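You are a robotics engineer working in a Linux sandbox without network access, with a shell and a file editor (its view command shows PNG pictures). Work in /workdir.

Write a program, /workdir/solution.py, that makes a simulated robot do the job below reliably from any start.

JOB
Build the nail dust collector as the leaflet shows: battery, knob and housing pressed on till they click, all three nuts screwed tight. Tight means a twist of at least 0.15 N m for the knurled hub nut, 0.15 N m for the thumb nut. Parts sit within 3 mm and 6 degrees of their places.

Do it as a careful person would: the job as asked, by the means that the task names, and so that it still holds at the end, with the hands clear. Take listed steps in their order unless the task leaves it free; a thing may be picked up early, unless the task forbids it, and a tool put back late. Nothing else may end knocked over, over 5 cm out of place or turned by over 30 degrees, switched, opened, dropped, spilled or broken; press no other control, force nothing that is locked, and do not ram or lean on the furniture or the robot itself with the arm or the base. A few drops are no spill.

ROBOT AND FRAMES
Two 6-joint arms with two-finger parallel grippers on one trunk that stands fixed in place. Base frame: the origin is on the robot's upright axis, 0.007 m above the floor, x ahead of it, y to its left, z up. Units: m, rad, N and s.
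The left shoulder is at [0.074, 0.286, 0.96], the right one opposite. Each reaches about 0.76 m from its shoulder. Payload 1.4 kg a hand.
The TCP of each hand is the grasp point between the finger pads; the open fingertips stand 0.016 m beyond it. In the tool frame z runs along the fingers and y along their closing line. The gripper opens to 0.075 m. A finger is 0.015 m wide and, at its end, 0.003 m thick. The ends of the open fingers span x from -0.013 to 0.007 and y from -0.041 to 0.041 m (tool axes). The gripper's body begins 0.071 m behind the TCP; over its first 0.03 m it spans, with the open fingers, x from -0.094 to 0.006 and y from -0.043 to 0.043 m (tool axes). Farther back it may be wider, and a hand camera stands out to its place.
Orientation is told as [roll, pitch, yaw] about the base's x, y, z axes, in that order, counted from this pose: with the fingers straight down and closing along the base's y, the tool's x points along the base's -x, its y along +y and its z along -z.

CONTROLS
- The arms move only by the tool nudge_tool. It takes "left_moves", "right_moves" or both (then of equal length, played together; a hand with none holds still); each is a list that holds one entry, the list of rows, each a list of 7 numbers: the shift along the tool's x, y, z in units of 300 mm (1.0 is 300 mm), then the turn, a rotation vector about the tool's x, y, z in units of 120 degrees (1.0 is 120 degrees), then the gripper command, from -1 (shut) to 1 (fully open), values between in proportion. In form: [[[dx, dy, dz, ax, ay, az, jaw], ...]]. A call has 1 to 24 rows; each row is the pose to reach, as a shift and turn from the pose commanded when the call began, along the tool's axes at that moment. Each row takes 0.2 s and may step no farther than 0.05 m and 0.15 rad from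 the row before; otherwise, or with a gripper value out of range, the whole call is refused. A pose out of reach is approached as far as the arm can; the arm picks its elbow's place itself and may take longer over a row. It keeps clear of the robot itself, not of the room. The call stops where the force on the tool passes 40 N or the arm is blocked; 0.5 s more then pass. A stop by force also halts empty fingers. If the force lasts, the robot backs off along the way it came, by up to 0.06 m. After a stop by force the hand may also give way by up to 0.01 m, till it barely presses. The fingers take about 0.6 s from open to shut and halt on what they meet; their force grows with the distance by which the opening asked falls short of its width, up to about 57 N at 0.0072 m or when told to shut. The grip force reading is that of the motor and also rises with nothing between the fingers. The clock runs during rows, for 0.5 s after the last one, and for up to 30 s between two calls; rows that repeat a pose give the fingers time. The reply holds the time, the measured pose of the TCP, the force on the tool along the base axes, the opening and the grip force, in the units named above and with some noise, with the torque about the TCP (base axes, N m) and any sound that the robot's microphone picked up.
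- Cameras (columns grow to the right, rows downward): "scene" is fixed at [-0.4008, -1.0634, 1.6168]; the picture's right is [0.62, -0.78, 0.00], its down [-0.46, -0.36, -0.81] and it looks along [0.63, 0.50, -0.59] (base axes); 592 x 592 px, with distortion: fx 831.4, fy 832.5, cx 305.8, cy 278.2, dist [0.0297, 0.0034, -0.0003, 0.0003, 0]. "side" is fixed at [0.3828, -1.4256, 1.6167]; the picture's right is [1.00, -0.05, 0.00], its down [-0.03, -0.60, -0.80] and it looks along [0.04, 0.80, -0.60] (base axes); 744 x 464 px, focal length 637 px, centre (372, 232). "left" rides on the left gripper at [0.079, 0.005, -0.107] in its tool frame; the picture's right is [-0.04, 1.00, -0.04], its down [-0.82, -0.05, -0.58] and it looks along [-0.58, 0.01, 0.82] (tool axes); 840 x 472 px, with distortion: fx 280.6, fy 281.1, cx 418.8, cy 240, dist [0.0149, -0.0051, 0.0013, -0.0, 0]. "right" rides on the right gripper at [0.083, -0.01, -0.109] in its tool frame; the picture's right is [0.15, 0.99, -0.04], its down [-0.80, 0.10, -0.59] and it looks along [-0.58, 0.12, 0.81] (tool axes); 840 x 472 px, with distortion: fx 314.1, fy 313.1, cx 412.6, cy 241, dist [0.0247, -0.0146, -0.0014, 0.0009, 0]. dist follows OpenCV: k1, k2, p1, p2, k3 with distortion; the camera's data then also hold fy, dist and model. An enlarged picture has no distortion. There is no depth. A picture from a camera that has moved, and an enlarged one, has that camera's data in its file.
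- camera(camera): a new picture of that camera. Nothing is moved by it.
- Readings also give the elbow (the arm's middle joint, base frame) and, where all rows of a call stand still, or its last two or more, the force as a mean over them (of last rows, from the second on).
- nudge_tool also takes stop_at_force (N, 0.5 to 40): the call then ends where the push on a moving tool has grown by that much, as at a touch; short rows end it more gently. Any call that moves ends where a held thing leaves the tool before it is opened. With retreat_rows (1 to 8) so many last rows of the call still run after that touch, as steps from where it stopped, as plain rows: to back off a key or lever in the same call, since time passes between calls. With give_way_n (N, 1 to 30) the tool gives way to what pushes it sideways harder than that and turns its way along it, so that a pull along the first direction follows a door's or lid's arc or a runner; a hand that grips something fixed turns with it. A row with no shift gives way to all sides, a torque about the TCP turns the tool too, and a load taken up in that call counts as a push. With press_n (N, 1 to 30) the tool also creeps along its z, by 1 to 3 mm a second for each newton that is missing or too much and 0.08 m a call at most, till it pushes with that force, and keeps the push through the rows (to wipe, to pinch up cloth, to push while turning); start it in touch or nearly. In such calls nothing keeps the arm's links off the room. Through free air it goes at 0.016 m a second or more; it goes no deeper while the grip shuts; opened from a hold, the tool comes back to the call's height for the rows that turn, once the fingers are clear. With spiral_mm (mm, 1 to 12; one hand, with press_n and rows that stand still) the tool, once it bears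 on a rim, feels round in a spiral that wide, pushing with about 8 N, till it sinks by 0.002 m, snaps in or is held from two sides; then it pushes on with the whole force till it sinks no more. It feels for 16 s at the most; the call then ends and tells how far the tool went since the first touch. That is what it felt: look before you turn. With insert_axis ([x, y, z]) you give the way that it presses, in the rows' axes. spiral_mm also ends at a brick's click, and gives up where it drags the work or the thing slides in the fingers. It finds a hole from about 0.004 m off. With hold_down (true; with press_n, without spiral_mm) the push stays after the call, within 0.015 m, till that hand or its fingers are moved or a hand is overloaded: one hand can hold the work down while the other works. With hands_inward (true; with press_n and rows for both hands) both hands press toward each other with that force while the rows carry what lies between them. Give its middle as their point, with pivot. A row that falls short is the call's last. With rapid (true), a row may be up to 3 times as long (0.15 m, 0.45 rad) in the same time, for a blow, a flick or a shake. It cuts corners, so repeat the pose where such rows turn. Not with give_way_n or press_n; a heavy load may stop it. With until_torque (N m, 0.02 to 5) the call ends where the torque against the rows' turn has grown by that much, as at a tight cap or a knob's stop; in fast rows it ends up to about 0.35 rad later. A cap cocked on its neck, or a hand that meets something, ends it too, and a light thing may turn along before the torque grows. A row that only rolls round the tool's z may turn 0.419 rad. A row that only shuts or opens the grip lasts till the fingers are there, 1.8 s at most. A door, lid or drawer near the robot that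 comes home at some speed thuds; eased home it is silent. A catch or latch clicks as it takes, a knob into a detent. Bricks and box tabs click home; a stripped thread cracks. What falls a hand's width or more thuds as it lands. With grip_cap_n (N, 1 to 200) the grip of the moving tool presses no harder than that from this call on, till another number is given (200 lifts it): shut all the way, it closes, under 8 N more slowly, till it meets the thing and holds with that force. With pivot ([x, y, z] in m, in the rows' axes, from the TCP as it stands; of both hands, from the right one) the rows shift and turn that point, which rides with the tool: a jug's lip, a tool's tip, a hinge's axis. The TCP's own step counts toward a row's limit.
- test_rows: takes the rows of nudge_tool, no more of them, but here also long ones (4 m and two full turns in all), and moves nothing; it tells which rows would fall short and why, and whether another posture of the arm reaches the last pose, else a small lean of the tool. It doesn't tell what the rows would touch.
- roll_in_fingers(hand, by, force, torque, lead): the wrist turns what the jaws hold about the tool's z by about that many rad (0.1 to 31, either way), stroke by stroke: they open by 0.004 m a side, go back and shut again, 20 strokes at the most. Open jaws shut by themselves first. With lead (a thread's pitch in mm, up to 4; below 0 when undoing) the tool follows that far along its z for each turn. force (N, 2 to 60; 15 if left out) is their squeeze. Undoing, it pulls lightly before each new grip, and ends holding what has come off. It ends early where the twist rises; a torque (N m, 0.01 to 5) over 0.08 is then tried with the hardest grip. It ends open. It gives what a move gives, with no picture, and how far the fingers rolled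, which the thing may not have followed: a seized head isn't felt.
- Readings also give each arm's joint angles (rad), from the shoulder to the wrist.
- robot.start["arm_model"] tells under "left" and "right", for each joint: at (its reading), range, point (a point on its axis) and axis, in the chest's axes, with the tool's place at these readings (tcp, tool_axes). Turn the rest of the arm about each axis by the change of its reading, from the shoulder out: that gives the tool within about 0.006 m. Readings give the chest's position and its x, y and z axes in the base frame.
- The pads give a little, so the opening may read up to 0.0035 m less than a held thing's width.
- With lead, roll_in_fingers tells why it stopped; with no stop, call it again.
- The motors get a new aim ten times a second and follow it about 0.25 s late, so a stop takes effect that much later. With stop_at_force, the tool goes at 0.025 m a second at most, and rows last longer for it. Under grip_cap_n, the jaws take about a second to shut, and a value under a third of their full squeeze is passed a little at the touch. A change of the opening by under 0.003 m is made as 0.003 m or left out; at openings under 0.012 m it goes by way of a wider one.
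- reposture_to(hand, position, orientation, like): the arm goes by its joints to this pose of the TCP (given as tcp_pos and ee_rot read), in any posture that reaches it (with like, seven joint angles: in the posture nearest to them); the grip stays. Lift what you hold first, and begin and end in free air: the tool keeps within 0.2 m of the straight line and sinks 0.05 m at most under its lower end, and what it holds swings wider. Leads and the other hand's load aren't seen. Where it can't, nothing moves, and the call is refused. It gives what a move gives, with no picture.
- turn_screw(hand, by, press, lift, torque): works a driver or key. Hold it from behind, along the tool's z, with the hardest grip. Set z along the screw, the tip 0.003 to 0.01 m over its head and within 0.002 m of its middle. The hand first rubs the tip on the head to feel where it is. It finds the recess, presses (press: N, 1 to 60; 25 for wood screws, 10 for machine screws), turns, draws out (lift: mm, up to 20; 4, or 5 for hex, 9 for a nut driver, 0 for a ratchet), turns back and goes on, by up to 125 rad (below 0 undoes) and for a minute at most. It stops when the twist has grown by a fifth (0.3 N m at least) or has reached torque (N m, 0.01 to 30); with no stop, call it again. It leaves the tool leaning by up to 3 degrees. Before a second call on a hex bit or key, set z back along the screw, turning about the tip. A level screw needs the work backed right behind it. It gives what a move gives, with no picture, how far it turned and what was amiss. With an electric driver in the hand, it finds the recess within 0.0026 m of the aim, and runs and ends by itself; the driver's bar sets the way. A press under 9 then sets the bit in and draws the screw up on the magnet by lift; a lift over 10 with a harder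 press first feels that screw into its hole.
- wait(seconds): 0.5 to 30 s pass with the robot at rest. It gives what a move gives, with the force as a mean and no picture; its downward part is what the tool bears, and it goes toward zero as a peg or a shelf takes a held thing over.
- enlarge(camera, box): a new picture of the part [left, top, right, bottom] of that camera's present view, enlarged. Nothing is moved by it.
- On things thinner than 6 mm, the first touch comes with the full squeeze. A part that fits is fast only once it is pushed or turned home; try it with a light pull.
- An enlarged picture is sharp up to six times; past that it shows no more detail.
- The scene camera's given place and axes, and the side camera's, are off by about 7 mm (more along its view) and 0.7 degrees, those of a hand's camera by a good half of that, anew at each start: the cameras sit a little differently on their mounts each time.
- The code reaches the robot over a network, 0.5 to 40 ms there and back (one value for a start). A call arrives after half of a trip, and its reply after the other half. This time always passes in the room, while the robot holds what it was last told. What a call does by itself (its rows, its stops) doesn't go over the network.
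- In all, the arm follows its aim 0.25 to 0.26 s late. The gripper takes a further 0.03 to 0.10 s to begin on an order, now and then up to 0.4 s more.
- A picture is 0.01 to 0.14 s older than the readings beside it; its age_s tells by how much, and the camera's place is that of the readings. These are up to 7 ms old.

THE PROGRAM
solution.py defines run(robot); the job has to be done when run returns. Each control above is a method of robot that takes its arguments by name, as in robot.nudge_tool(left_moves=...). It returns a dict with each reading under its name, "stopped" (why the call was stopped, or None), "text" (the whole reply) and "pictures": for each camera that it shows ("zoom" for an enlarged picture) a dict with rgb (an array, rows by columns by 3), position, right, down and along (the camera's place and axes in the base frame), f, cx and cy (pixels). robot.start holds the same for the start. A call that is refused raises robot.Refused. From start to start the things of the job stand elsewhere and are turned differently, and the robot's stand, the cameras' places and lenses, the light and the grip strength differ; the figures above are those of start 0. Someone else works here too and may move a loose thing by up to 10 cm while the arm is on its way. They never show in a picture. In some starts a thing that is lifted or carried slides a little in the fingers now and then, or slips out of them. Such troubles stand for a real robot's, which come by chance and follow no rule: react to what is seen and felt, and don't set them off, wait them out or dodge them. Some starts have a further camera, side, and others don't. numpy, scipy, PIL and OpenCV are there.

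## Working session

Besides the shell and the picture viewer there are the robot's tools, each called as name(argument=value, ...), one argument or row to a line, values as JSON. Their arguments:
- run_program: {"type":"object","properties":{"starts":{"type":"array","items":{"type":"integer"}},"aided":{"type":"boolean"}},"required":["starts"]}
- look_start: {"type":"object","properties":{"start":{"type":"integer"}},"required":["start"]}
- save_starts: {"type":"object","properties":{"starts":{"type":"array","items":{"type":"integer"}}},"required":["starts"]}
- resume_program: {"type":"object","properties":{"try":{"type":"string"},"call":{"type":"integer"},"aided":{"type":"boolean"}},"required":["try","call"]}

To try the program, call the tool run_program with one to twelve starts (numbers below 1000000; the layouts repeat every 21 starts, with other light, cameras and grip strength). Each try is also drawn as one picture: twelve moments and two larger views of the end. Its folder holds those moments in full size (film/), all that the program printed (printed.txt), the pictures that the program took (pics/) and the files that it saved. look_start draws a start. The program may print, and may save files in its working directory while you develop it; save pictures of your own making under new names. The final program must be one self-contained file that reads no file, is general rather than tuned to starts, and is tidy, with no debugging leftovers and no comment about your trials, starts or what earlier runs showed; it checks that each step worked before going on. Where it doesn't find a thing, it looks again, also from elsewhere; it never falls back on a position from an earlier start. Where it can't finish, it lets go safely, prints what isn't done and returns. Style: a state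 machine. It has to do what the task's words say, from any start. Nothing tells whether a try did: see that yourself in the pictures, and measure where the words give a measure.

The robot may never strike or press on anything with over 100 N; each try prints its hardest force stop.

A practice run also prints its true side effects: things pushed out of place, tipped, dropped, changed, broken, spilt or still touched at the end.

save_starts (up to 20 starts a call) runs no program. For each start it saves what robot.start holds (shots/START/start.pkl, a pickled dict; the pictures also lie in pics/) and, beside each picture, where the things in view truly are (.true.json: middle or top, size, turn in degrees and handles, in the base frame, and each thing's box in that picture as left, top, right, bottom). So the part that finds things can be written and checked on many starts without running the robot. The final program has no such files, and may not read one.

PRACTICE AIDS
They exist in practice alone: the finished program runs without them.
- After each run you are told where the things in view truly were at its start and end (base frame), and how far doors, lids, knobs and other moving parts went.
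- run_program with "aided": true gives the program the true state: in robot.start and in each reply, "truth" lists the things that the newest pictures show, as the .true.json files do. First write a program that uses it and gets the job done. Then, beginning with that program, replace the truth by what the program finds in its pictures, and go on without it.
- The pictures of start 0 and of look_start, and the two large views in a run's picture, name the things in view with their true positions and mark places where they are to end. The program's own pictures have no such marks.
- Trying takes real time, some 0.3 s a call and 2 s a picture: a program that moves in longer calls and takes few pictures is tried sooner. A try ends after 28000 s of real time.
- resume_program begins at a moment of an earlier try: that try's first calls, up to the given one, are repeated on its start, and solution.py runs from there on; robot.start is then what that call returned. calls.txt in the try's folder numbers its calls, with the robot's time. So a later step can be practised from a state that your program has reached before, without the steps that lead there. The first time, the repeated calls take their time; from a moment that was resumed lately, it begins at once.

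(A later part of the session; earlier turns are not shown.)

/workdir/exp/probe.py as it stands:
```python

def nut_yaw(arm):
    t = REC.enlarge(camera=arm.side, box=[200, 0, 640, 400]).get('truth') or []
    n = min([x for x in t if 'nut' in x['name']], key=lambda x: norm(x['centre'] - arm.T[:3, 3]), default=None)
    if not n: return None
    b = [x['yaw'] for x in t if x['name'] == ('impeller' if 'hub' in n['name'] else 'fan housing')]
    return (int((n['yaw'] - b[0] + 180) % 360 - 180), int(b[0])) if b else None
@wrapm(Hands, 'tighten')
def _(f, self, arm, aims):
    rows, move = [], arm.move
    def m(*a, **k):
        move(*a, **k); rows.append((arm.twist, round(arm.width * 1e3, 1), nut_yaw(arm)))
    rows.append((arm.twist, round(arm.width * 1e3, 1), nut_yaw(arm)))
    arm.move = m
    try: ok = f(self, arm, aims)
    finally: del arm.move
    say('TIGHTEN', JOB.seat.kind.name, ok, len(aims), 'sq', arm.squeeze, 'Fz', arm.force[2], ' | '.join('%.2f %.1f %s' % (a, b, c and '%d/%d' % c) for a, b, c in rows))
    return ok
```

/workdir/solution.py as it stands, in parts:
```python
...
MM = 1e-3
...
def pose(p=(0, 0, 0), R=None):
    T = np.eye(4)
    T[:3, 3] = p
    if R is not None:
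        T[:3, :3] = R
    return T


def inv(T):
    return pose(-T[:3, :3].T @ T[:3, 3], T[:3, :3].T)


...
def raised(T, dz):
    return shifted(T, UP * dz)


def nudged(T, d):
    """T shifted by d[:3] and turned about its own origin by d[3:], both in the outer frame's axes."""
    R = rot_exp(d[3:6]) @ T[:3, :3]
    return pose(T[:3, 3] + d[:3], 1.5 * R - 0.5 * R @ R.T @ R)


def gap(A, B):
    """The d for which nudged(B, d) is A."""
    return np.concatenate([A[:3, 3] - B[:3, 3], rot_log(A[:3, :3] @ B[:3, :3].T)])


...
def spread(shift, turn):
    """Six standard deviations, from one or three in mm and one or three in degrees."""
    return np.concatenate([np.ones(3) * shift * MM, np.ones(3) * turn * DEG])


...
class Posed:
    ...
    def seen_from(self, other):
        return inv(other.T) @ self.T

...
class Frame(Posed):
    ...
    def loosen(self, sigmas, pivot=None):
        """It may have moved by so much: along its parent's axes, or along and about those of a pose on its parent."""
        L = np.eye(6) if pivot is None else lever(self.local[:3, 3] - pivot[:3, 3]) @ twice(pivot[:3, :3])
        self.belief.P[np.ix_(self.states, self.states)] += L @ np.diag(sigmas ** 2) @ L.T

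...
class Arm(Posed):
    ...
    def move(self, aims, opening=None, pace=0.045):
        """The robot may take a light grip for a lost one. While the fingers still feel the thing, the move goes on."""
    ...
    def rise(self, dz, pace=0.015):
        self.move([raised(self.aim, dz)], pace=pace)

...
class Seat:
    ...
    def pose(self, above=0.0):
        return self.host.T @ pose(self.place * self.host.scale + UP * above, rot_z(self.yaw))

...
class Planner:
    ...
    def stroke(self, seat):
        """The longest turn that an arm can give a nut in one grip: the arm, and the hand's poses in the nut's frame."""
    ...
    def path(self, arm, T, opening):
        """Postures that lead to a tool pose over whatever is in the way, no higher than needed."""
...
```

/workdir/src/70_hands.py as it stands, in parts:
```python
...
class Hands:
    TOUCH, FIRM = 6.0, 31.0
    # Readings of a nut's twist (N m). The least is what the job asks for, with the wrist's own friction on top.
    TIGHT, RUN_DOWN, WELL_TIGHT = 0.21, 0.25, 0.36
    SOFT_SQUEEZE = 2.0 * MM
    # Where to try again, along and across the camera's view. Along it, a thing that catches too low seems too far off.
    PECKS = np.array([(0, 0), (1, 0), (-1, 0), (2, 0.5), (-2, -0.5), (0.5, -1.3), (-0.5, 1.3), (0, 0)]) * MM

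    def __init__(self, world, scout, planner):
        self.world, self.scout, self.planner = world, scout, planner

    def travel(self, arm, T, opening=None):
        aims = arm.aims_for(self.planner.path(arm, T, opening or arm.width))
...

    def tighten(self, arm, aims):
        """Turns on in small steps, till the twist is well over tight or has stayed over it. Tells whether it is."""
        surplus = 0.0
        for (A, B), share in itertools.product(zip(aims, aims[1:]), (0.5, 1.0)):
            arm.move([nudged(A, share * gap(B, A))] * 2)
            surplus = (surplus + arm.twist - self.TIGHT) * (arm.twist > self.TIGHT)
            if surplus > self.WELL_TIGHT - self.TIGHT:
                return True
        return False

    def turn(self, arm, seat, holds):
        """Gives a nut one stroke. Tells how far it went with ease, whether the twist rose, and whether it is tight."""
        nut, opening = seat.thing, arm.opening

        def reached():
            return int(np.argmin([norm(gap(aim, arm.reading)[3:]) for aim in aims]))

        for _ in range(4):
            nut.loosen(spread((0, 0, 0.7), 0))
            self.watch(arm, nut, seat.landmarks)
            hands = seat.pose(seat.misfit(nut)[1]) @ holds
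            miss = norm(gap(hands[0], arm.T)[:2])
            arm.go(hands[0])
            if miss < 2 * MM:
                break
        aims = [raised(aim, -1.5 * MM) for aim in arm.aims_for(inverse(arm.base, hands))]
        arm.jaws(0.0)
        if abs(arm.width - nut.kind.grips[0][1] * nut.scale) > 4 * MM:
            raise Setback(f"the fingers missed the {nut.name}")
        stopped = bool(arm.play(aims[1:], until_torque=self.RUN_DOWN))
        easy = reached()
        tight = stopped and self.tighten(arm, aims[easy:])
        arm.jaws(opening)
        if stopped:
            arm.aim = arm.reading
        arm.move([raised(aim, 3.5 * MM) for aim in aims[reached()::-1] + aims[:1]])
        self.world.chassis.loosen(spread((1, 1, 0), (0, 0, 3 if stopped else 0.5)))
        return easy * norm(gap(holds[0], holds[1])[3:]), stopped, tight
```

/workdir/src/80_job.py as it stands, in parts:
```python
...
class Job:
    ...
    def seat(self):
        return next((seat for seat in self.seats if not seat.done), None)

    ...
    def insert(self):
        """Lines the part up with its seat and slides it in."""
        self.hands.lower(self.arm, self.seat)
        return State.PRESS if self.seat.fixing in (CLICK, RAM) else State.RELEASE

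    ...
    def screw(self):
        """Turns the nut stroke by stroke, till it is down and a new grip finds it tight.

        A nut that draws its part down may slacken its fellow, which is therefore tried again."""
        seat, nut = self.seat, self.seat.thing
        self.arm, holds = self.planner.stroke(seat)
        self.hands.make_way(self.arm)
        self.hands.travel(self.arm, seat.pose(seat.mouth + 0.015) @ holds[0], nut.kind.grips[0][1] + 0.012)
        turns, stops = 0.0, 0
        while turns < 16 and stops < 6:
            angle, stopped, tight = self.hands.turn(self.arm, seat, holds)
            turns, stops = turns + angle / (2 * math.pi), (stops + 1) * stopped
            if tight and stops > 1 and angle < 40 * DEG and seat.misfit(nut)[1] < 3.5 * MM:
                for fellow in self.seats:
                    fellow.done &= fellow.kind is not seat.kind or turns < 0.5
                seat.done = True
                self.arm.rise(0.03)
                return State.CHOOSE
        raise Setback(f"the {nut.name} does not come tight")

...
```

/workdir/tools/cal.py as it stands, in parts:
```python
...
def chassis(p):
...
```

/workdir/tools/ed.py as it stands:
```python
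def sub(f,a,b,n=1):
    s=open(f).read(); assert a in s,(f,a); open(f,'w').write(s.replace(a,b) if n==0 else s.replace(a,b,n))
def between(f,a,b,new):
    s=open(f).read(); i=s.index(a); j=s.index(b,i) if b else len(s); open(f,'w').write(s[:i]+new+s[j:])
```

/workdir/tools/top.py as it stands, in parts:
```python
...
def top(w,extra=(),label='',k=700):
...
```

```bash
cd /workdir && ./sm 034 3 | cut -c1-260; for d in runs/034_*; do echo $d; grep TIGHTEN $d/my.txt | sed 's/.*TIGHTEN //; s/ nut//; s/True/T/' | cut -c1-330; grep -i "crack\|pop" $d/my.txt; done
```

```text
034_start253 L1 [1146 p402 1422s] END 15 15  0.952 cpu 135 real 2296 motR~ knoR~ chaR~ knoR batR~ batR damR damR damL~ damR damL~ damR motR ! impL~ impR nutR houL~ houR griR~ griR griR~ filR~ filR griR nutR nutR
   [417 p178 439s] approach the impeller is not where it was expected
034_start256 L4 [1076 p390 1277s] END 15 15  0.929 cpu 123 real 2253 knoR batR~ ! batR~ batR damR damR damR damL~ damR motR impR nutR houL~ houR griR griR~ filR griR nutR nutR
   [114 p70 98s] carry the right arm was stopped: stopped in row 6 (right hand): the held thing left the tool; the commanded pose is now the meas
034_start260 L8 [1162 p407 1476s] END 15 15  1.015 cpu 149 real 2400 knoR batR~ batR damR~ damR damR damR damR ! damR motL~ ! motL~ motR impR nutR houL~ houR griR griR~ filR ! filR griR nutR nutR~ nutR~ nutR
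   [341 p158 332s] insert the damper has turned between the fingers
   [374 p170 368s] carry the left arm was stopped: stopped in row 4 (left hand): the held thing left the tool; the commanded pose is now the meas
   [745 p294 858s] insert the filter is not where it was expected
034_start261 L9 [1386 p486 1702s] END 15 15  0.935 cpu 157 real 2970 knoR batR~ batR damR~ damL damR damL~ damR damL~ damR motL impL nutR houL griR griR~ filR ! filR griR nutR nutR
   [866 p341 987s] insert the filter did not go into its seat
034_start263 L11 [1184 p406 1468s] END 15 15  0.989 cpu 131 real 2517 knoR~ chaR~ knoR batR~ batR damR damL damL ! damL damL~ damR motR impL nutR houL griR~ griR griR~ filR griR nutR nutR~ nutR
   [266 p115 271s] carry the left arm was stopped: stopped in row 5 (left hand): the held thing left the tool; the commanded pose is now the meas
034_start265 L13 [1072 p360 1404s] END 15 15  1.024 cpu 118 real 2468 knoR batR~ batR damR damR damR damR motR impR nutR houL~ houR griR griR~ filR griR nutR nutR
034_start266 L14 [1368 p457 1697s] END 15 15  1.014 cpu 154 real 2747 ! knoR batR~ batR damR damR ! damL~ damR damL~ damR motR impR~ impR nutR houL~ houR ! houR griR~ griR griR~ filR~ filR griR nutR nutR
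   [46 p38 44s] approach the knob is not where it was expected
   [245 p120 243s] approach no way to go on with this part
   [726 p277 856s] check the housing does not sit in its place
034_start267 L15 [1306 p492 1504s] END 15 15  0.972 cpu 161 real 2600 knoR batL~ batR damL damL ! ! damL~ damL damL motL impL nutR houL griR griR~ filR ! filR griL nutL nutR
   [304 p152 290s] grasp the hand did not get to the damper
   [315 p155 305s] grasp the hand did not get to the damper
   [878 p363 931s] insert the filter did not go into its seat
034_start269 L17 [1127 p392 1413s] END 15 15  0.947 cpu 132 real 2510 knoR batR~ batR damR damL~ damR damL~ damR damL~ damR motR impR~ impR nutR houL~ houR griR griR~ filR griR nutR nutR
034_start270 L18 [1203 p409 1535s] END 15 15  0.962 cpu 136 real 2613 knoR~ chaR~ knoR batR~ batR~ batR damR damR damL damR~ damR motL ! motL impL nutR houL griR griR~ filR griR nutR nutR
   [369 p155 384s] carry the left arm was stopped: stopped in row 5 (left hand): the held thing left the tool; the commanded pose is now the meas
034_start271 L19 [1135 p391 1439s] END 15 15  0.940 cpu 141 real 2644 knoR batR~ batR damR~ damR damR damR damL~ damR motR impR nutR houL~ houR griR~ griR griR~ filR griR nutR nutR
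034_start272 L20 [1138 p376 1520s] END 15 15  1.003 cpu 124 real 2454 knoR batR~ batR damR damL~ damR damL~ damR damL~ damR motR impR~ impR nutR houL~ houR griR griR~ filR griR nutR nutR !
   [1095 p360 1481s] screw the thumb nut is not where it was expected
runs/034_start253
hub T 17 sq 59.5 Fz 0.4 -0.02 18.5 112/35 | 0.28 18.5 111/34 | 0.36 18.5 108/34
hub T 28 sq 59.4 Fz 1.9 -0.09 18.2 106/36 | 0.33 18.5 106/34 | 0.42 18.5 103/34
thumb T 15 sq 59.3 Fz 4.3 -0.08 19.5 -97/-85 | 0.28 19.5 -98/-85 | 0.30 19.5 -101/-85
thumb T 29 sq 59.1 Fz 0.8 -0.10 20.5 -108/-85 | 0.28 20.5 -110/-86 | 0.23 20.5 -113/-86 | 0.29 20.5 -116/-86
thumb T 12 sq 59.0 Fz 1.9 -0.10 20.5 87/-87 | 0.17 20.5 87/-87 | -0.12 20.1 87/-87 | 0.01 19.5 87/-87 | 0.24 19.1 87/-87 | 0.18 19.1 84/-87 | 0.31 19.1 81/-87 | 0.34 19.1 78/-87
thumb T 17 sq 59.2 Fz 2.4 -0.13 20.5 81/-87 | 0.04 20.5 81/-87 | 0.05 20.1 81/-87 | 0.02 19.5 81/-87 | 0.19 19.1 81/-87 | 0.40 19.1 79/-87
thumb T 30 sq 58.8 Fz 1.0 -0.35 19.5 -119/-87 | -0.10 19.5 -119/-87 | 0.21 19.5 -119/-87 | 0.34 19.5 -119/-87 | 0.57 19.5 -120/-88
thumb T 29 sq 59.0 Fz 1.5 -0.27 19.5 -121/-88 | 0.37 19.5 -121/-88
runs/034_start256
hub T 7 sq 59.2 Fz 4.8 0.00 17.8 -14/-6 | 0.29 17.8 -14/-7 | 0.32 17.8 -17/-7
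hub T 30 sq 58.3 Fz 3.2 -0.06 17.8 -21/-6 | -0.08 17.8 -21/-6 | 0.25 17.8 -21/-8 | 0.42 17.8 -22/-8
thumb T 7 sq 58.8 Fz 0.2 -0.06 18.9 60/-81 | 0.01 18.9 60/-81 | 0.15 18.9 58/-81 | 0.31 18.9 55/-81 | 0.28 18.9 51/-81
thumb T 29 sq 59.2 Fz 0.5 -0.12 18.9 50/-81 | 0.08 18.9 50/-81 | 0.14 18.9 48/-81 | 0.22 18.9 45/-81 | 0.24 18.9 43/-82 | 0.30 18.9 39/-82 | 0.31 18.9 36/-82
thumb T 14 sq 58.9 Fz -1.0 -0.09 19.9 134/-81 | 0.27 19.9 132/-81 | 0.18 19.9 132/-81 | -0.09 19.6 132/-81 | 0.02 19.2 132/-81 | 0.07 18.5 132/-81 | 0.28 18.5 131/-81 | 0.30 18.5 128/-81
thumb T 20 sq 58.5 Fz 2.2 -0.31 19.9 131/-81 | 0.08 19.9 131/-81 | 0.19 19.9 131/-81 | 0.13 19.6 131/-81 | -0.04 19.2 131/-81 | 0.04 18.9 131/-81 | 0.00 18.5 131/-81 | 0.26 18.5 129/-81 | 0.33 18.5 126/-81
thumb T 30 sq 58.7 Fz 3.5 -0.32 19.9 35/-81 | -0.14 19.9 35/-81 | 0.22 19.9 35/-81 | 0.28 19.9 35/-81 | 0.18 19.9 35/-81 | 0.11 19.6 35/-81 | -0.03 18.9 35/-81 | 0.12 18.9 35/-81 | 0.33 18.5 35/-81 | 0.60 18.9 35/-81
thumb T 30 sq 59.2 Fz 0.0 -0.31 19.9 35/-81 | -0.07 19.9 35/-81 | 0.22 19.9 35/-83 | 0.27 19.9 35/-83 | 0.19 19.9 35/-83 | 0.19 19.6 35/-83 | 0.04 19.2 35/-83 | -0.01 18.9 35/-83 | 0.18 18.5 35/-83 | 0.39 18.5 35/-84
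runs/034_start260
hub T 29 sq 50.0 Fz 4.4 -0.14 19.7 -52/-130 | 0.20 19.7 -52/-131 | 0.41 20.1 -52/-132
hub T 29 sq 49.7 Fz 0.0 -0.14 20.1 -55/-130 | -0.05 19.7 -55/-130 | 0.13 19.7 -55/-132 | 0.40 20.1 -55/-132
thumb T 24 sq 50.2 Fz 12.5 -0.14 20.7 -119/79 | 0.06 20.7 -119/79 | 0.27 20.7 -120/79 | 0.34 20.7 -123/79
thumb T 29 sq 50.2 Fz -0.2 -0.18 20.7 -125/79 | 0.01 20.7 -125/79 | 0.38 20.7 -126/79
thumb T 28 sq 50.2 Fz 3.6 -0.07 20.7 47/79 | 0.31 20.7 45/79 | 0.33 20.7 42/79
thumb T 28 sq 49.8 Fz 1.5 -0.07 20.7 42/79 | 0.09 20.7 42/79 | 0.31 20.7 41/79 | 0.39 20.7 39/79
thumb T 28 sq 50.1 Fz 7.7 -0.18 20.7 -126/79 | 0.43 20.7 -128/79
thumb T 28 sq 50.4 Fz 0.8 -0.14 20.7 -128/79 | 0.38 20.7 -128/79
runs/034_start261
hub T 12 sq 53.2 Fz 6.5 -0.16 18.0 -45/-162 | 0.05 18.0 -45/-163 | 0.24 18.0 -47/-163 | 0.20 18.0 -50/-163 | 0.32 18.0 -53/-163 | 0.38 18.0 -56/-163
hub T 18 sq 53.1 Fz 3.8 -0.32 18.9 -51/-162 | 0.00 18.6 -51/-163 | -0.04 18.3 -51/-163 | 0.09 18.0 -51/-163 | 0.30 18.0 -51/-164 | 0.28 18.0 -54/-164
thumb T 7 sq 52.8 Fz -0.4 -0.06 19.2 87/90 | 0.14 19.2 85/90 | 0.26 18.9 84/90 | 0.24 18.9 81/90 | 0.27 18.9 77/90 | 0.39 18.9 73/90
thumb T 11 sq 53.4 Fz -0.4 -0.12 20.1 57/90 | 0.09 20.1 57/90 | 0.13 20.1 54/90 | 0.16 20.1 51/90 | 0.14 20.1 48/90 | 0.15 19.8 47/90 | 0.01 19.5 47/90 | -0.07 19.2 47/90 | 0.20 19.2 45/90 | 0.25 18.9 42/90 | 0.36 18.9 38/90
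thumb T 2 sq 53.1 Fz 5.0 -0.23 18.9 -19/87 | 0.44 18.9 -21/87
thumb T 22 sq 53.3 Fz 0.9 -0.28 20.1 -21/87 | 0.30 20.1 -21/86 | 0.28 20.1 -21/86
thumb T 11 sq 53.0 Fz 1.6 -0.34 18.9 39/86 | -0.13 18.9 39/86 | 0.40 18.9 39/86
thumb T 10 sq 52.2 Fz 5.0 -0.13 18.6 39/86 | 0.50 18.9 39/86
runs/034_start263
hub T 24 sq 57.2 Fz -1.2 0.01 19.2 57/-159 | 0.28 19.2 54/-160 | 0.39 19.2 51/-160
hub T 29 sq 56.5 Fz 2.1 -0.23 19.3 48/-159 | 0.24 19.2 47/-160 | 0.48 19.3 46/-160
thumb T 15 sq 57.4 Fz 2.8 0.05 20.3 0/-83 | 0.34 20.3 -2/-83 | 0.25 20.3 -6/-83
thumb T 16 sq 57.1 Fz -0.2 -0.14 21.5 -19/-83 | 0.09 21.5 -24/-83 | 0.12 21.5 -27/-83 | 0.05 21.5 -30/-83 | 0.30 21.5 -34/-83 | 0.21 21.5 -37/-83 | 0.24 21.5 -41/-83 | 0.24 21.5 -44/-83 | 0.29 21.5 -48/-83 | 0.37 21.5 -51/-83
thumb T 19 sq 56.9 Fz 7.7 -0.11 20.3 -14/-84 | 0.00 20.3 -14/-84 | 0.30 20.3 -16/-84 | 0.36 20.3 -19/-84
thumb T 29 sq 56.8 Fz 1.2 -0.18 20.1 -20/-84 | 0.34 20.1 -22/-84 | 0.45 20.3 -26/-84
thumb T 19 sq 56.8 Fz 0.3 -0.41 21.5 -50/-84 | 0.18 21.5 -50/-84 | 0.21 21.5 -50/-84 | 0.25 21.3 -50/-84 | 0.10 21.1 -50/-84 | -0.10 20.6 -50/-84 | 0.03 20.6 -50/-84 | 0.23 19.9 -50/-84 | 0.64 20.3 -51/-84
thumb T 19 sq 56.8 Fz 0.9 -0.21 21.5 -51/-84 | 0.16 21.5 -51/-84 | 0.24 21.5 -51/-84 | 0.18 21.3 -51/-84 | 0.04 21.1 -51/-84 | 0.13 20.8 -51/-84 | -0.05 20.3 -51/-84 | 0.08 19.9 -51/-84 | 0.34 20.1 -51/-84 | 0.54 20.4 -51/-85
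runs/034_start265
hub T 12 sq 58.6 Fz 4.8 -0.02 19.9 75/117 | 0.32 19.9 71/116 | 0.43 19.9 68/116
hub T 29 sq 58.6 Fz -3.4 -0.32 19.9 64/118 | 0.02 19.9 65/117 | 0.32 19.9 65/116 | 0.46 19.9 63/116
thumb T 12 sq 59.0 Fz 6.7 0.06 21.0 -12/73 | 0.11 21.0 -16/73 | 0.14 21.0 -20/73 | 0.15 21.0 -23/73 | 0.20 21.0 -26/73 | 0.31 21.0 -30/73 | 0.30 21.0 -33/73
thumb T 30 sq 59.4 Fz 2.6 -0.16 22.3 -33/73 | -0.06 22.3 -33/73 | 0.10 22.3 -34/73 | 0.10 22.1 -35/73 | 0.05 21.8 -35/73 | 0.01 21.4 -35/73 | -0.03 21.0 -35/73 | 0.20 21.0 -36/73 | 0.29 21.0 -37/73 | 0.34 21.0 -39/72
thumb T 17 sq 59.2 Fz 1.3 -0.10 22.3 -105/72 | 0.13 22.3 -108/72 | 0.45 22.3 -111/72
thumb T 19 sq 59.2 Fz 3.8 -0.34 20.8 -113/72 | 0.24 20.8 -113/72 | 0.15 20.8 -115/72 | 0.48 20.8 -119/72
thumb T 30 sq 58.8 Fz 1.9 -0.27 22.3 -39/72 | 0.04 22.3 -39/72 | 0.44 22.3 -39/72
thumb T 30 sq 58.7 Fz 2.1 -0.12 22.3 -39/72 | 0.03 22.3 -39/72 | 0.46 22.3 -40/72
runs/034_start266
hub T 3 sq 54.5 Fz 3.6 -0.18 19.5 106/-129 | -0.12 19.5 106/-129 | 0.13 19.5 106/-130 | 0.34 19.8 104/-131 | 0.42 19.8 101/-131
hub T 19 sq 54.6 Fz -0.3 -0.07 19.5 97/-129 | -0.04 19.5 97/-129 | 0.26 19.8 97/-131 | 0.54 19.8 96/-131
thumb T 12 sq 54.6 Fz 0.2 -0.14 22.0 20/-98 | 0.30 22.0 17/-98 | 0.33 22.0 14/-98
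thumb T 23 sq 54.7 Fz 2.2 -0.16 22.0 9/-98 | 0.15 21.7 9/-98 | 0.49 22.0 8/-98
thumb T 5 sq 54.6 Fz 0.1 -0.10 22.0 46/-98 | 0.18 22.0 46/-98 | 0.28 22.0 42/-98 | 0.43 22.0 39/-98
thumb T 11 sq 54.6 Fz 2.1 -0.12 20.5 34/-98 | 0.20 20.5 34/-98 | 0.37 20.5 32/-98
thumb T 30 sq 54.7 Fz 8.1 -0.32 21.7 11/-98 | -0.17 21.7 11/-98 | 0.13 21.7 11/-98 | 0.10 21.5 11/-98 | 0.00 21.0 11/-98 | 0.22 20.5 11/-98 | 0.48 20.5 10/-98
thumb T 29 sq 54.7 Fz 0.4 -0.34 21.5 15/-98 | 0.05 20.8 15/-98 | 0.19 20.5 15/-98 | 0.41 20.5 14/-98
runs/034_start267
hub T 7 sq 57.0 Fz 0.8 -0.07 18.7 73/-57 | 0.35 18.7 70/-59 | 0.41 18.7 68/-60
hub T 18 sq 56.7 Fz 3.4 -0.10 18.7 64/-58 | 0.30 18.7 65/-60 | 0.51 18.7 64/-60
thumb T 4 sq 57.1 Fz -0.6 0.02 20.2 69/-87 | 0.30 20.2 65/-87 | 0.40 20.2 61/-87
thumb T 14 sq 57.2 Fz 1.4 -0.31 20.9 61/-87 | 0.15 20.9 61/-87 | 0.48 20.9 61/-87
thumb T 25 sq 56.9 Fz 1.4 -0.04 19.8 15/-87 | 0.22 19.8 14/-87 | 0.27 19.8 11/-87 | 0.30 19.8 8/-87
thumb T 30 sq 57.0 Fz 2.0 -0.28 19.8 5/-87 | -0.02 19.8 5/-87 | 0.32 19.8 5/-87 | 0.44 19.8 3/-87
thumb T 14 sq 56.7 Fz -0.9 -0.17 20.9 61/-87 | 0.16 20.9 61/-87 | 0.24 20.9 61/-87 | 0.22 20.9 61/-87 | 0.29 20.9 61/-87 | 0.10 20.9 61/-87 | -0.01 20.2 61/-87 | -0.01 19.8 61/-87 | 0.13 19.4 61/-87 | 0.44 19.4 60/-87
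thumb T 14 sq 57.3 Fz 0.4 -0.18 20.9 58/-87 | 0.12 20.9 58/-87 | 0.18 20.9 56/-87 | 0.38 20.9 53/-87
runs/034_start269
hub T 10 sq 55.2 Fz 2.6 -0.06 18.1 88/110 | 0.29 18.4 86/109 | 0.37 18.4 83/109
hub T 25 sq 55.0 Fz -2.0 -0.09 19.7 83/111 | -0.03 19.7 82/111 | 0.17 19.7 83/109 | 0.21 19.7 83/109 | 0.11 19.4 83/109 | 0.04 19.2 83/109 | -0.05 18.9 83/111 | -0.02 18.4 83/111 | 0.07 18.4 83/109 | 0.33 18.4 83/109 | 0.42 18.4 80/109
thumb T 20 sq 55.1 Fz 3.6 -0.16 19.2 -86/81 | 0.24 19.2 -87/81 | 0.26 19.4 -90/81 | 0.35 19.4 -93/81
thumb T 30 sq 54.5 Fz 0.3 0.10 19.4 -99/81 | 0.26 19.4 -100/81 | 0.32 19.4 -102/81
thumb T 6 sq 55.1 Fz 3.5 -0.13 19.2 -57/81 | 0.14 19.2 -61/81 | 0.24 19.2 -64/81 | 0.21 19.2 -68/81 | 0.36 19.2 -71/81 | 0.37 19.4 -74/81
thumb T 16 sq 54.5 Fz 1.4 -0.27 19.2 -77/81 | -0.03 19.2 -77/81 | 0.20 19.2 -77/81 | 0.43 19.4 -79/81
thumb T 29 sq 54.5 Fz 2.2 -0.17 19.2 -102/80 | 0.44 19.4 -102/80
thumb T 29 sq 54.5 Fz 1.7 -0.25 19.4 -104/80 | 0.33 19.2 -104/80 | 0.63 19.4 -104/80
runs/034_start270
hub T 16 sq 51.2 Fz -0.4 -0.08 18.6 19/-162 | 0.28 18.6 17/-163 | 0.36 18.6 16/-164
hub T 21 sq 50.8 Fz 1.1 -0.07 18.6 14/-162 | 0.42 18.6 12/-164
thumb T 8 sq 51.0 Fz 6.7 -0.18 19.4 89/92 | 0.22 19.4 87/92 | 0.30 19.4 84/92 | 0.35 19.4 80/92
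thumb T 14 sq 50.9 Fz 0.8 -0.20 20.0 86/92 | 0.11 20.0 85/92 | 0.12 19.7 83/92 | 0.27 19.4 81/92 | 0.19 19.4 79/91 | 0.30 19.4 75/91 | 0.29 19.4 71/91
thumb T 19 sq 51.1 Fz 0.2 -0.12 19.7 172/91 | 0.13 19.7 172/91 | 0.26 19.7 169/91 | 0.35 19.7 166/91
thumb T 30 sq 51.2 Fz 0.6 -0.19 19.7 165/91 | 0.03 19.7 165/91 | 0.35 19.7 164/91 | 0.45 19.7 161/91
thumb T 15 sq 51.1 Fz -0.4 -0.16 20.8 72/91 | 0.16 20.8 72/91 | 0.05 20.8 69/91 | 0.13 20.8 65/91 | 0.11 20.8 62/91 | 0.16 20.8 58/91 | 0.21 20.8 54/91 | 0.12 20.8 50/91 | 0.22 20.8 47/91 | 0.21 20.8 43/91 | 0.17 20.8 40/91 | 0.27 20.8 37/91 | 0.27 20.8 37/91 | 0.17 20.8 37/91 | 0.15 20.5 37/91 | 0.00 20.0 37/91 | 0.34 19.7 37/9
thumb T 15 sq 50.6 Fz 2.6 -0.45 20.5 36/90 | -0.13 20.5 37/90 | 0.03 20.5 37/90 | 0.00 20.0 37/90 | 0.05 20.0 37/90 | 0.23 19.7 36/90 | 0.59 19.7 36/89
runs/034_start271
hub T 26 sq 59.0 Fz 5.4 -0.04 18.2 -38/71 | 0.23 18.2 -40/70 | 0.33 18.2 -43/70 | 0.42 18.2 -46/70
hub T 30 sq 59.3 Fz -1.9 0.06 18.7 -49/70 | 0.32 18.5 -49/69 | 0.47 18.5 -51/67
thumb T 9 sq 58.5 Fz 1.4 -0.24 20.4 -38/83 | 0.21 20.4 -38/83 | 0.15 20.4 -42/83 | 0.24 20.4 -45/83 | 0.28 20.4 -48/83 | 0.32 20.4 -49/83
thumb T 20 sq 59.0 Fz 1.3 -0.08 19.7 -58/83 | 0.02 19.7 -58/83 | 0.07 19.7 -61/83 | 0.16 19.7 -64/82 | 0.16 19.7 -68/82 | 0.16 19.7 -70/81 | 0.30 19.9 -73/81 | 0.25 19.9 -75/81 | 0.26 20.2 -77/81
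thumb T 22 sq 58.8 Fz 2.1 -0.13 19.2 -73/81 | 0.33 19.2 -77/81 | 0.38 19.2 -80/81
thumb T 30 sq 58.7 Fz 2.0 -0.25 19.9 -74/80 | -0.03 19.9 -74/80 | 0.12 19.7 -74/80 | 0.02 19.2 -74/80 | 0.17 19.2 -74/80 | 0.30 19.0 -75/80 | 0.44 19.0 -79/80
thumb T 18 sq 59.1 Fz -1.6 -0.20 19.0 -75/81 | 0.46 19.2 -75/80
thumb T 18 sq 59.0 Fz 0.9 -0.16 19.0 -75/80 | 0.42 19.0 -75/80
runs/034_start272
hub T 13 sq 58.1 Fz 1.4 0.00 19.5 134/-69 | 0.27 19.5 133/-70 | 0.36 19.5 131/-71
hub T 29 sq 57.7 Fz -0.7 -0.22 19.6 125/-69 | 0.38 19.6 125/-71
thumb T 16 sq 57.9 Fz 4.5 -0.02 20.6 86/-85 | 0.25 20.6 85/-85 | 0.35 20.6 81/-85
thumb T 30 sq 57.8 Fz 0.2 -0.17 22.2 79/-85 | 0.04 22.2 79/-85 | 0.23 22.2 78/-86 | 0.32 22.2 75/-86 | 0.34 22.1 71/-86
thumb T 6 sq 58.2 Fz 3.9 -0.10 21.9 -19/-88 | -0.01 21.9 -19/-88 | 0.18 21.9 -22/-88 | 0.19 21.9 -26/-88 | 0.28 21.9 -28/-89 | 0.20 21.9 -30/-92 | 0.21 21.9 -29/-96 | 0.38 22.0 -30/-99
thumb T 15 sq 57.9 Fz 3.7 -0.43 21.9 -33/-99 | 0.01 21.9 -33/-99 | 0.34 21.9 -36/-99 | 0.36 21.9 -39/-99
thumb T 15 sq 57.6 Fz 0.2 -0.14 20.7 -43/-99 | 0.30 20.8 -43/-100 | 0.63 20.8 -46/-100
```

```bash
cd /workdir && ./lg 034_272 1070 1140 'STATE|SETBACK|sight|exam|TIGHT|CALL|fit'; grep -n "def lose" -A22 src/55_world.py
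```

```text
1073 p350  sight r housing NO 0.21 sh 0.04 su 18 [0. 0. 0. 0. 0. 0.] err [4.8 7.2 -0.9] tilt 1/0 
1073 p350  sight r grille ok 0.86 sh 0.23 su 0 [-0.3 -0.3 0.3 1.3 -0.9 0.7] err [4.6 7.9 -0.8] tilt 0/0 
1073 p350  sight r chassis NO 0.00 sh 0.00 su 0 [0. 0. 0. 0. 0. 0.] err [5.6 6.9 -0.8] tilt 0/0 
1073 p350  sight r thumb nut ok 0.76 sh 1.00 su 1 [0.5 -0.1 0.1 -0.2 -0.4 1.9] err [4.3 7.7 -1.3] tilt 1/0 
1073 p350  fit [-0.5 0.1 1.3 -8.1 -1.1 0.1] lag [-0.1 3.5 -1.9] F [-2.9 -0.5 0.4] 
1076 p350  CALL nudge_tool | stopped in row 10 (right hand): the torque grew by the amount asked; the commanded pose is now the measured one {} 
1091 p358  TIGHTEN thumb nut True 6 sq 58.2 Fz 3.9 -0.10 21.9 -19/-88 | -0.01 21.9 -19/-88 | 0.18 21.9 -22/-88 | 0.19 21.9 -26/-88 | 0.28 21.9 -28/-89 | 0.20 21
1094 p359  sight r housing NO 0.27 sh 0.08 su 28 [0. 0. 0. 0. 0. 0.] err [14.2 -5.9 -0.9] tilt 1/0 
1094 p359  sight r grille NO 0.20 sh 0.24 su 3 [0. 0. 0. 0. 0. 0.] err [14.7 -6.3 -0.8] tilt 0/0 
1094 p359  sight r chassis NO 0.00 sh 0.00 su 0 [0. 0. 0. 0. 0. 0.] err [19.7 -7.3 -0.8] tilt 0/0 
1094 p359  sight r thumb nut ok 0.68 sh 1.00 su 35 [3.2 8.8 -2.4 -36.9 1.8 -19.2] err [7.7 9.3 -1.2] tilt 1/0 
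1095 p360  sight r housing ok 0.47 sh 0.10 su 11 [-21.8 19.4 21. 41.9 -5.6 34.8] err [1. 25.8 -0.9] tilt 1/0 
1095 p360  sight r grille NO 0.23 sh 0.31 su 1 [0. 0. 0. 0. 0. 0.] err [1.5 25.3 -0.8] tilt 0/0 
1095 p360  sight r chassis NO 0.24 sh 0.02 su 4 [0. 0. 0. 0. 0. 0.] err [5.9 24.4 -0.8] tilt 0/0 
1095 p360  sight r thumb nut NO 0.27 sh 0.63 su 12 [0. 0. 0. 0. 0. 0.] err [1.1 38.7 -1.1] tilt 1/0 
1095 p360  SETBACK screw the thumb nut is not where it was expected 
1095 p360  STATE recover thumb nut 
1099 p360  STATE choose thumb nut scale 1.003 cpu 120 real 2400 
1099 p360  STATE screw thumb nut 
1101 p361  sight r housing NO 0.14 sh 0.04 su 6 [0. 0. 0. 0. 0. 0.] err [1. 25.8 -0.9] tilt 1/0 
1101 p361  sight r grille NO 0.18 sh 0.24 su 4 [0. 0. 0. 0. 0. 0.] err [1.5 25.3 -0.8] tilt 0/0 
1101 p361  sight r chassis NO 0.00 sh 0.00 su 0 [0. 0. 0. 0. 0. 0.] err [5.9 24.4 -0.8] tilt 0/0 
1101 p361  sight r thumb nut ok 0.44 sh 0.98 su 18 [18. -12.6 -14.1 17.5 -10.3 24.7] err [4.3 14.5 -2.2] tilt 1/0 
1102 p362  sight r housing NO 0.24 sh 0.29 su 26 [0. 0. 0. 0. 0. 0.] err [2.6 19.2 -0.9] tilt 1/0 
1102 p362  sight r grille ok 0.80 sh 0.36 su 3 [4.7 -4.1 -4.9 98.8 -6.3 114.7] err [3.9 10.4 -0.8] tilt 0/0 
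1102 p362  sight r chassis NO 0.00 sh 0.00 su 0 [0. 0. 0. 0. 0. 0.] err [3.6 9.8 -0.8] tilt 0/0 
1102 p362  sight r thumb nut ok 0.80 sh 1.00 su 29 [-12.2 4.5 8.9 -2.4 -9.5 -9.6] err [2.2 12.9 -1.1] tilt 1/0 
1102 p362  fit [-0.4 -1. 1.6 11.8 -7.2 -0.1] lag [-0.7 2.7 -3.6] F [-3.7 0.8 0.] 
1104 p363  sight r housing NO 0.34 sh 0.07 su 16 [0. 0. 0. 0. 0. 0.] err [2.7 12.7 -0.9] tilt 1/0 
1104 p363  sight r grille ok 0.57 sh 0.22 su 16 [-6.8 -0. 5.1 13.3 -3.4 7.3] err [5.4 17.8 -1.1] tilt 0/0 
1104 p363  sight r chassis NO 0.00 sh 0.00 su 0 [0. 0. 0. 0. 0. 0.] err [5. 17.2 -1.1] tilt 0/0 
1104 p363  sight r thumb nut NO 0.68 sh 0.93 su 89 [0. 0. 0. 0. 0. 0.] err [4.5 17.7 -1.] tilt 1/0 
1105 p364  sight r housing NO 0.34 sh 0.05 su 0 [0. 0. 0. 0. 0. 0.] err [5.1 18.3 -1.1] tilt 1/0 
1105 p364  sight r grille ok 0.51 sh 0.28 su 0 [-0.4 0.4 0.6 0.5 1.7 1.8] err [5.6 17.9 -1.1] tilt 0/0 
1105 p364  sight r chassis NO 0.00 sh 0.00 su 0 [0. 0. 0. 0. 0. 0.] err [5.2 17.4 -1.1] tilt 0/0 
1105 p364  sight r thumb nut ok 0.74 sh 0.98 su 5 [8.9 -4.2 -6.1 -32.1 -12.3 9.3] err [3.2 6.7 -2.4] tilt 3/0 
1105 p364  fit [-1.9 -12. 0.5 39.9 10.1 -0.5] lag [-0.2 -0.8 -0.2] F [2.9 -0.2 -0.3] 
1107 p365  sight r housing NO 0.40 sh 0.03 su 4 [0. 0. 0. 0. 0. 0.] err [5.1 18.5 -1.1] tilt 1/0 
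1107 p365  sight r grille ok 0.84 sh 0.22 su 33 [5.8 -1.9 -4.3 -3.5 5.1 0.9] err [4.7 13.4 -1.] tilt 0/0 
1107 p365  sight r chassis NO 0.00 sh 0.00 su 0 [0. 0. 0. 0. 0. 0.] err [4.4 12.8 -1.] tilt 0/0 
1107 p365  sight r thumb nut ok 0.74 sh 1.00 su 54 [-6. 3.6 1.9 26.4 16. -1.] err [2.1 10.5 0.] tilt 2/0 
1107 p365  fit [-1.4 -6.3 2.8 18.8 4.9 -0.2] lag [-0.7 0.1 -0.9] F [1. 0.1 -0.6] 
1109 p366  sight r housing NO 0.00 sh 0.00 su 0 [0. 0. 0. 0. 0. 0.] err [3.5 15.8 -1.1] tilt 1/0 
1109 p366  sight r grille ok 0.73 sh 0.22 su 37 [4.1 1.6 -3.5 -4.6 4.8 11.] err [2.2 12.9 -1.] tilt 0/0 
1109 p366  sight r chassis NO 0.00 sh 0.00 su 0 [0. 0. 0. 0. 0. 0.] err [2. 12.2 -1.] tilt 0/0 
1109 p366  sight r thumb nut NO 0.73 sh 1.00 su 77 [0. 0. 0. 0. 0. 0.] err [0.6 8.8 -0.4] tilt 2/0 
1110 p367  sight r housing NO 0.61 sh 0.06 su 6 [0. 0. 0. 0. 0. 0.] err [1.8 13.4 -1.] tilt 1/0 
1110 p367  sight r grille ok 0.83 sh 0.34 su 6 [-0.6 -6. -0.6 13.6 -10. -4.] err [2.3 12.7 -1.] tilt 0/0 
1110 p367  sight r chassis NO 0.00 sh 0.00 su 0 [0. 0. 0. 0. 0. 0.] err [2.2 12.1 -1.] tilt 0/0 
1110 p367  sight r thumb nut ok 0.80 sh 1.00 su 2 [-2.7 1.8 3.9 -50.2 5.4 -55.8] err [1.4 13.4 -1.5] tilt 2/0 
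1110 p367  fit [-0.7 -0.9 1.2 11.5 14. -0.2] lag [-1.3 -1. -1.5] F [2.2 0.7 0.4] 
1113 p367  CALL nudge_tool | stopped in row 2 (right hand): the torque grew by the amount asked; the commanded pose is now the measured one {} 
1120 p371  TIGHTEN thumb nut True 15 sq 57.9 Fz 3.7 -0.43 21.9 -33/-99 | 0.01 21.9 -33/-99 | 0.34 21.9 -36/-99 | 0.36 21.9 -39/-99 
1123 p372  sight r housing NO 0.32 sh 0.05 su 11 [0. 0. 0. 0. 0. 0.] err [2. 13.3 -1.] tilt 1/0 
1123 p372  sight r grille ok 0.82 sh 0.22 su 8 [2.3 -5.1 -1.6 10.6 0.2 6.4] err [3.1 10.1 -1.] tilt 0/0 
1123 p372  sight r chassis NO 0.00 sh 0.00 su 0 [0. 0. 0. 0. 0. 0.] err [3.7 9.5 -1.] tilt 0/0 
1123 p372  sight r thumb nut ok 0.75 sh 1.00 su 1 [-0.2 -0. 0.1 23.3 3.4 13.1] err [3.1 10.4 -1.5] tilt 1/0 
1123 p372  fit [-0.6 -0.7 1.3 4.6 7.7 -0.] lag [-0.1 -0.2 0.8] F [-3.2 -0.4 0.4] 
1125 p373  sight r housing NO 0.00 sh 0.00 su 0 [0. 0. 0. 0. 0. 0.] err [3.7 10.7 -1.1] tilt 1/0 
1125 p373  sight r grille ok 0.87 sh 0.22 su 2 [0.8 -1.3 -0.7 1.5 0. 1.1] err [3.3 9.4 -1.] tilt 0/0 
1125 p373  sight r chassis NO 0.00 sh 0.00 su 0 [0. 0. 0. 0. 0. 0.] err [3.9 8.9 -1.] tilt 0/0 
1125 p373  sight r thumb nut ok 0.69 sh 1.00 su 0 [-0. 0. 0. 8.7 1.6 5.4] err [3.3 9.8 -1.5] tilt 1/0 
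1125 p373  fit [-0.6 -0.6 1.3 1.6 5.6 -0.] lag [-0.8 -0.7 0.] F [-3.1 -0.3 0.6] 
1128 p373  CALL nudge_tool | stopped in row 2 (right hand): the torque grew by the amount asked; the commanded pose is now the measured one {} 
1133 p376  TIGHTEN thumb nut True 15 sq 57.6 Fz 0.2 -0.14 20.7 -43/-99 | 0.30 20.8 -43/-100 | 0.63 20.8 -46/-100 
1136 p376  STATE choose None scale 1.003 cpu 124 real 2454 
1136 p376  STATE finish None scale 1.003 cpu 124 real 2454 
29:    def lose(self, thing):
30-        """Gives a thing up for lost. The chassis will be sought with all that is built on it."""
31-        thing.known = bool(thing.seat)
32-        if thing is self.chassis:
33-            whole = Shape(0)
34-            for part in [thing] + [part for part in self.things if part.seat]:
35-                T = part.seen_from(thing)
36-                whole.add(part.kind.shape, pose(T[:3, 3] / (thing.scale * MM), T[:3, :3]))
37-            thing.shape = whole.done()
38-        raise Setback(f"the {thing.name} is not where it was expected")
39-
40-    def cast(self, eye, points, but=()):
41-        """Where rays from the eye first meet a known thing on their way to the points."""
42-        share = np.ones(len(points))
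43-        for shape, scale, T in self.bodies(but):
44-            share = np.minimum(share, shape.hits(apply(inv(T), eye) / scale, apply(inv(T), points) / scale).min(0))
45-        return eye + (points - eye) * share[:, None]
46-
47-    def hides(self, thing, eye):
48-        return norm(self.cast(eye, thing.middle[None], [thing])[0] - thing.middle) > thing.shape.extent
49-
50-    def ground(self, points, but=()):
51-        """The heights of what lies under the points."""
```

```bash
cd /workdir && ./lg 034_272 1074 1093 'M'; grep -n "def loosen" -A14 src/40_belief.py; grep -n "def match" -B1 -A22 src/55_world.py
```

```text
1074 p350  mv r 3 F [4.1 0.6 -0.2] M [0.01 0.02 0.01] w 34.7 0.1 z 0.8459 
1075 p350  mv r 1 F [-4.2 0.3 0.2] M [0.08 -0.29 0.01] w 22.0 57.5 z 0.8464 
1076 p350  mv r 14 F [1.2 2.1 0.4] M [-0.11 -0.19 -0.1] w 21.9 57.6 z 0.846 
1078 p351  mv r 2 F [-0.7 -1.3 1.2] M [0.19 -0.04 -0.01] w 21.9 58.1 z 0.8458 
1080 p352  mv r 2 F [3.3 -1.2 1.4] M [0.46 0.03 0.18] w 21.9 58.1 z 0.8463 
1082 p353  mv r 2 F [-4.2 -4.4 0.6] M [0.52 -0.13 0.19] w 21.9 57.9 z 0.8459 
1084 p354  mv r 2 F [-8.9 -4.6 1.5] M [0.58 -0.47 0.28] w 21.9 57.8 z 0.8458 
1086 p355  mv r 2 F [-6.4 -4.0 -0.3] M [0.56 -0.49 0.2] w 21.9 57.9 z 0.8462 
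1088 p356  mv r 2 F [-7.3 -4.4 2.2] M [0.72 -0.38 0.21] w 21.9 57.8 z 0.8464 
1090 p357  mv r 2 F [-10.5 -5.8 3.9] M [0.91 -0.5 0.38] w 22.0 58.2 z 0.8462 
1092 p358  mv r 3 F [-1.0 -0.7 0.1] M [-0.02 -0.03 0.01] w 35.0 0.0 z 0.8472 
1093 p358  mv r 14 F [-2.6 0.4 -0.3] M [-0.04 -0.02 -0.02] w 35.0 0.1 z 0.8543 
78:    def loosen(self, sigmas, pivot=None):
79-        """It may have moved by so much: along its parent's axes, or along and about those of a pose on its parent."""
80-        L = np.eye(6) if pivot is None else lever(self.local[:3, 3] - pivot[:3, 3]) @ twice(pivot[:3, :3])
81-        self.belief.P[np.ix_(self.states, self.states)] += L @ np.diag(sigmas ** 2) @ L.T
82-
83-    def put(self, parent, T, sigmas):
84-        self.parent, self.local = parent, inv(parent.T) @ T
85-        self.belief.P[self.states] = self.belief.P[:, self.states] = 0.0
86-        self.loosen(sigmas)
87-
88-    def pin(self, local, sigmas):
89-        """Takes it as measured that the frame has this pose on its parent."""
90-        self.belief.update(self.jacobian_from(self.parent), np.diag(sigmas ** -2.0), lambda: gap(local, self.local))
91-
92-
117-    @staticmethod
118:    def match(view, shape, scale, expected, covariance, others):
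119-        """The best fit of a shape near where it is expected."""
120-        middle = apply(expected, shape.middle * scale)
121-        L, across = lever(middle - expected[:3, 3]), np.eye(3) - np.outer(unit(middle), unit(middle))
122-        radius = 3 * math.sqrt(np.linalg.eigvalsh(across @ (L @ covariance @ L.T)[:3, :3] @ across)[-1])
123-        fits = [Fit(view, shape, scale, expected, expected, covariance, others,
124-                    min(30.0, max(8.0, min(radius, 3 * MM) * view.f / middle[2])))]
125-        if fits[0].score < 0.8 or radius > 4 * MM:
126-            telling = np.eye(3) - np.outer(expected[:3, 2], expected[:3, 2]) * (shape.extent < 0.02)
127-            variances, axes = np.linalg.eigh(telling @ covariance[3:, 3:] @ telling)
128-            step = max(4 * DEG, 2.5 * MM / shape.extent)
129-            count = min(8, int(2.5 * math.sqrt(variances[-1]) / step + 0.5))
130-            poses = [pose(middle, rot_exp(axes[:, -1] * k * step)) @ shifted(expected, -middle)
131-                     for k in range(-count, count + 1)]
132-            fits += [Fit(view, shape, scale, start, expected, covariance, others, reach)
133-                     for _, start, reach in search(view, shape, scale, poses, radius + 3 * MM, others, 2)]
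134-        for fit in fits:
135-            d = gap(fit.T, expected)
136-            fit.surprise = d @ np.linalg.solve(covariance, d)
137-        return max(fits, key=lambda fit: fit.score - 0.002 * fit.surprise / max(fit.share, 0.25))
138-
139-    def sight(self, camera, view, thing, rival=-math.inf):
140-        """Learns from a view where a thing is. Tells whether it was seen, or None if too little of it shows.
```

```bash
cd /workdir && python - <<'E'
import sys; sys.path.insert(0,'tools')
from ed import *
between('src/70_hands.py','    def tighten(self','    def turn(self','''    def tighten(self, arm, aims):
        """Bears down and turns on in small steps. Tells whether the twist came well over tight, or stayed over it."""
        grip, surplus = inv(aims[0]) @ raised(arm.aim, -3 * MM), 0.0
        for (A, B), share in itertools.product(zip(aims, aims[1:]), (0.5, 1.0)):
            arm.move([nudged(A, share * gap(B, A)) @ grip] * 2)
            surplus = (surplus + arm.twist - self.TIGHT) * (arm.twist > self.TIGHT)
            if surplus > self.TIGHT:
                break
        arm.rise(2.5 * MM)
        return surplus > self.TIGHT

''')
sub('src/70_hands.py','''    # Readings of a nut's twist (N m). The least is what the job asks for, with the wrist's own friction on top.
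    TIGHT, RUN_DOWN, WELL_TIGHT = 0.21, 0.25, 0.36
''','''    # The twist (N m) that is read of a tight nut, the wrist's own friction included, and that which ends a fast stroke.
    TIGHT, RUN_DOWN = 0.22, 0.25
''')
sub('src/70_hands.py','''        self.world.chassis.loosen(spread((1, 1, 0), (0, 0, 3 if stopped else 0.5)))
''','''        axis = pose(nut.seen_from(self.world.table)[:3, 3])
        self.world.chassis.loosen(spread((1.5, 1.5, 0), (0, 0, 4 if stopped else 0.5)), axis)
''')
sub('src/80_job.py','''                for fellow in self.seats:
                    fellow.done &= fellow.kind is not seat.kind or turns < 0.5
''','''                for earlier in self.seats[:self.seats.index(seat)]:
                    earlier.done = earlier.kind is not seat.kind
''')
sub('src/80_job.py','may slacken its fellow, which is therefore tried again.','may slacken the one before it, which is therefore tried again.')
E
grep -n "def seen_from" -A4 src/*.py; grep -n "def lever" -A8 src/00*.py; ./b exp/dev.py exp/probe.py; awk 'length>120' solution.py | head -5 | cut -c1-130; cd /workdir; OMP_NUM_THREADS=1 python tools/dry.py 2 | cut -c1-150; grep "STATE screw" /tmp/dry/my.txt /tmp/dry/*/my.txt 2>/dev/null | tail -5
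```

```text
src/40_belief.py:42:    def seen_from(self, other):
src/40_belief.py-43-        return inv(other.T) @ self.T
src/40_belief.py-44-
src/40_belief.py-45-    def jacobian_from(self, other):
src/40_belief.py-46-        T = other.T
116:def lever(r):
117-    """Carries a nudge over to a point at r from its origin."""
118-    L = np.eye(6)
119-    L[:3, 3:] = np.cross(r, np.eye(3))
120-    return L
121-
122-
123-def spread(shift, turn):
124-    """Six standard deviations, from one or three in mm and one or three in degrees."""
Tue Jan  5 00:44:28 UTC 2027
        """Edges: x and y name alternate edges of both rings, b and t the bottom and the top ring, z those between them."""
                self._edge(np.array([x, y, z[0] + bevel]), np.array([x, y, z[1] - bevel]), UP, UP, radius, material, side)
        s.box((14, 46.8), span(9.8), (0.3, 1), GREEN, 0.3, place=pose((0, 0, 5.5), rot_z(k * math.pi / 3) @ rot_x(24 * DEG)))
                if len(index) and np.linalg.norm(np.cross(unit(probe), middle), axis=1).min() < other.extent * other_scale:
        response[rows] = edge_response(colours[rows, :-2 * depth], colours[rows, 2 * depth:], material, 1.5 * here[rows])
The dust collector is built.
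2 moves 18 sim 581 cpu 14 r 0.447->0.447 hits 40 (195, -0.7) battR housL grilR
/tmp/dry/84/my.txt:[428 p0 626s] STATE screw thumb nut
/tmp/dry/84/my.txt:[461 p0 682s] STATE screw thumb nut
/tmp/dry/9/my.txt:[211 p0 331s] STATE screw hub nut
/tmp/dry/9/my.txt:[318 p0 493s] STATE screw thumb nut
/tmp/dry/9/my.txt:[351 p0 542s] STATE screw thumb nut
```

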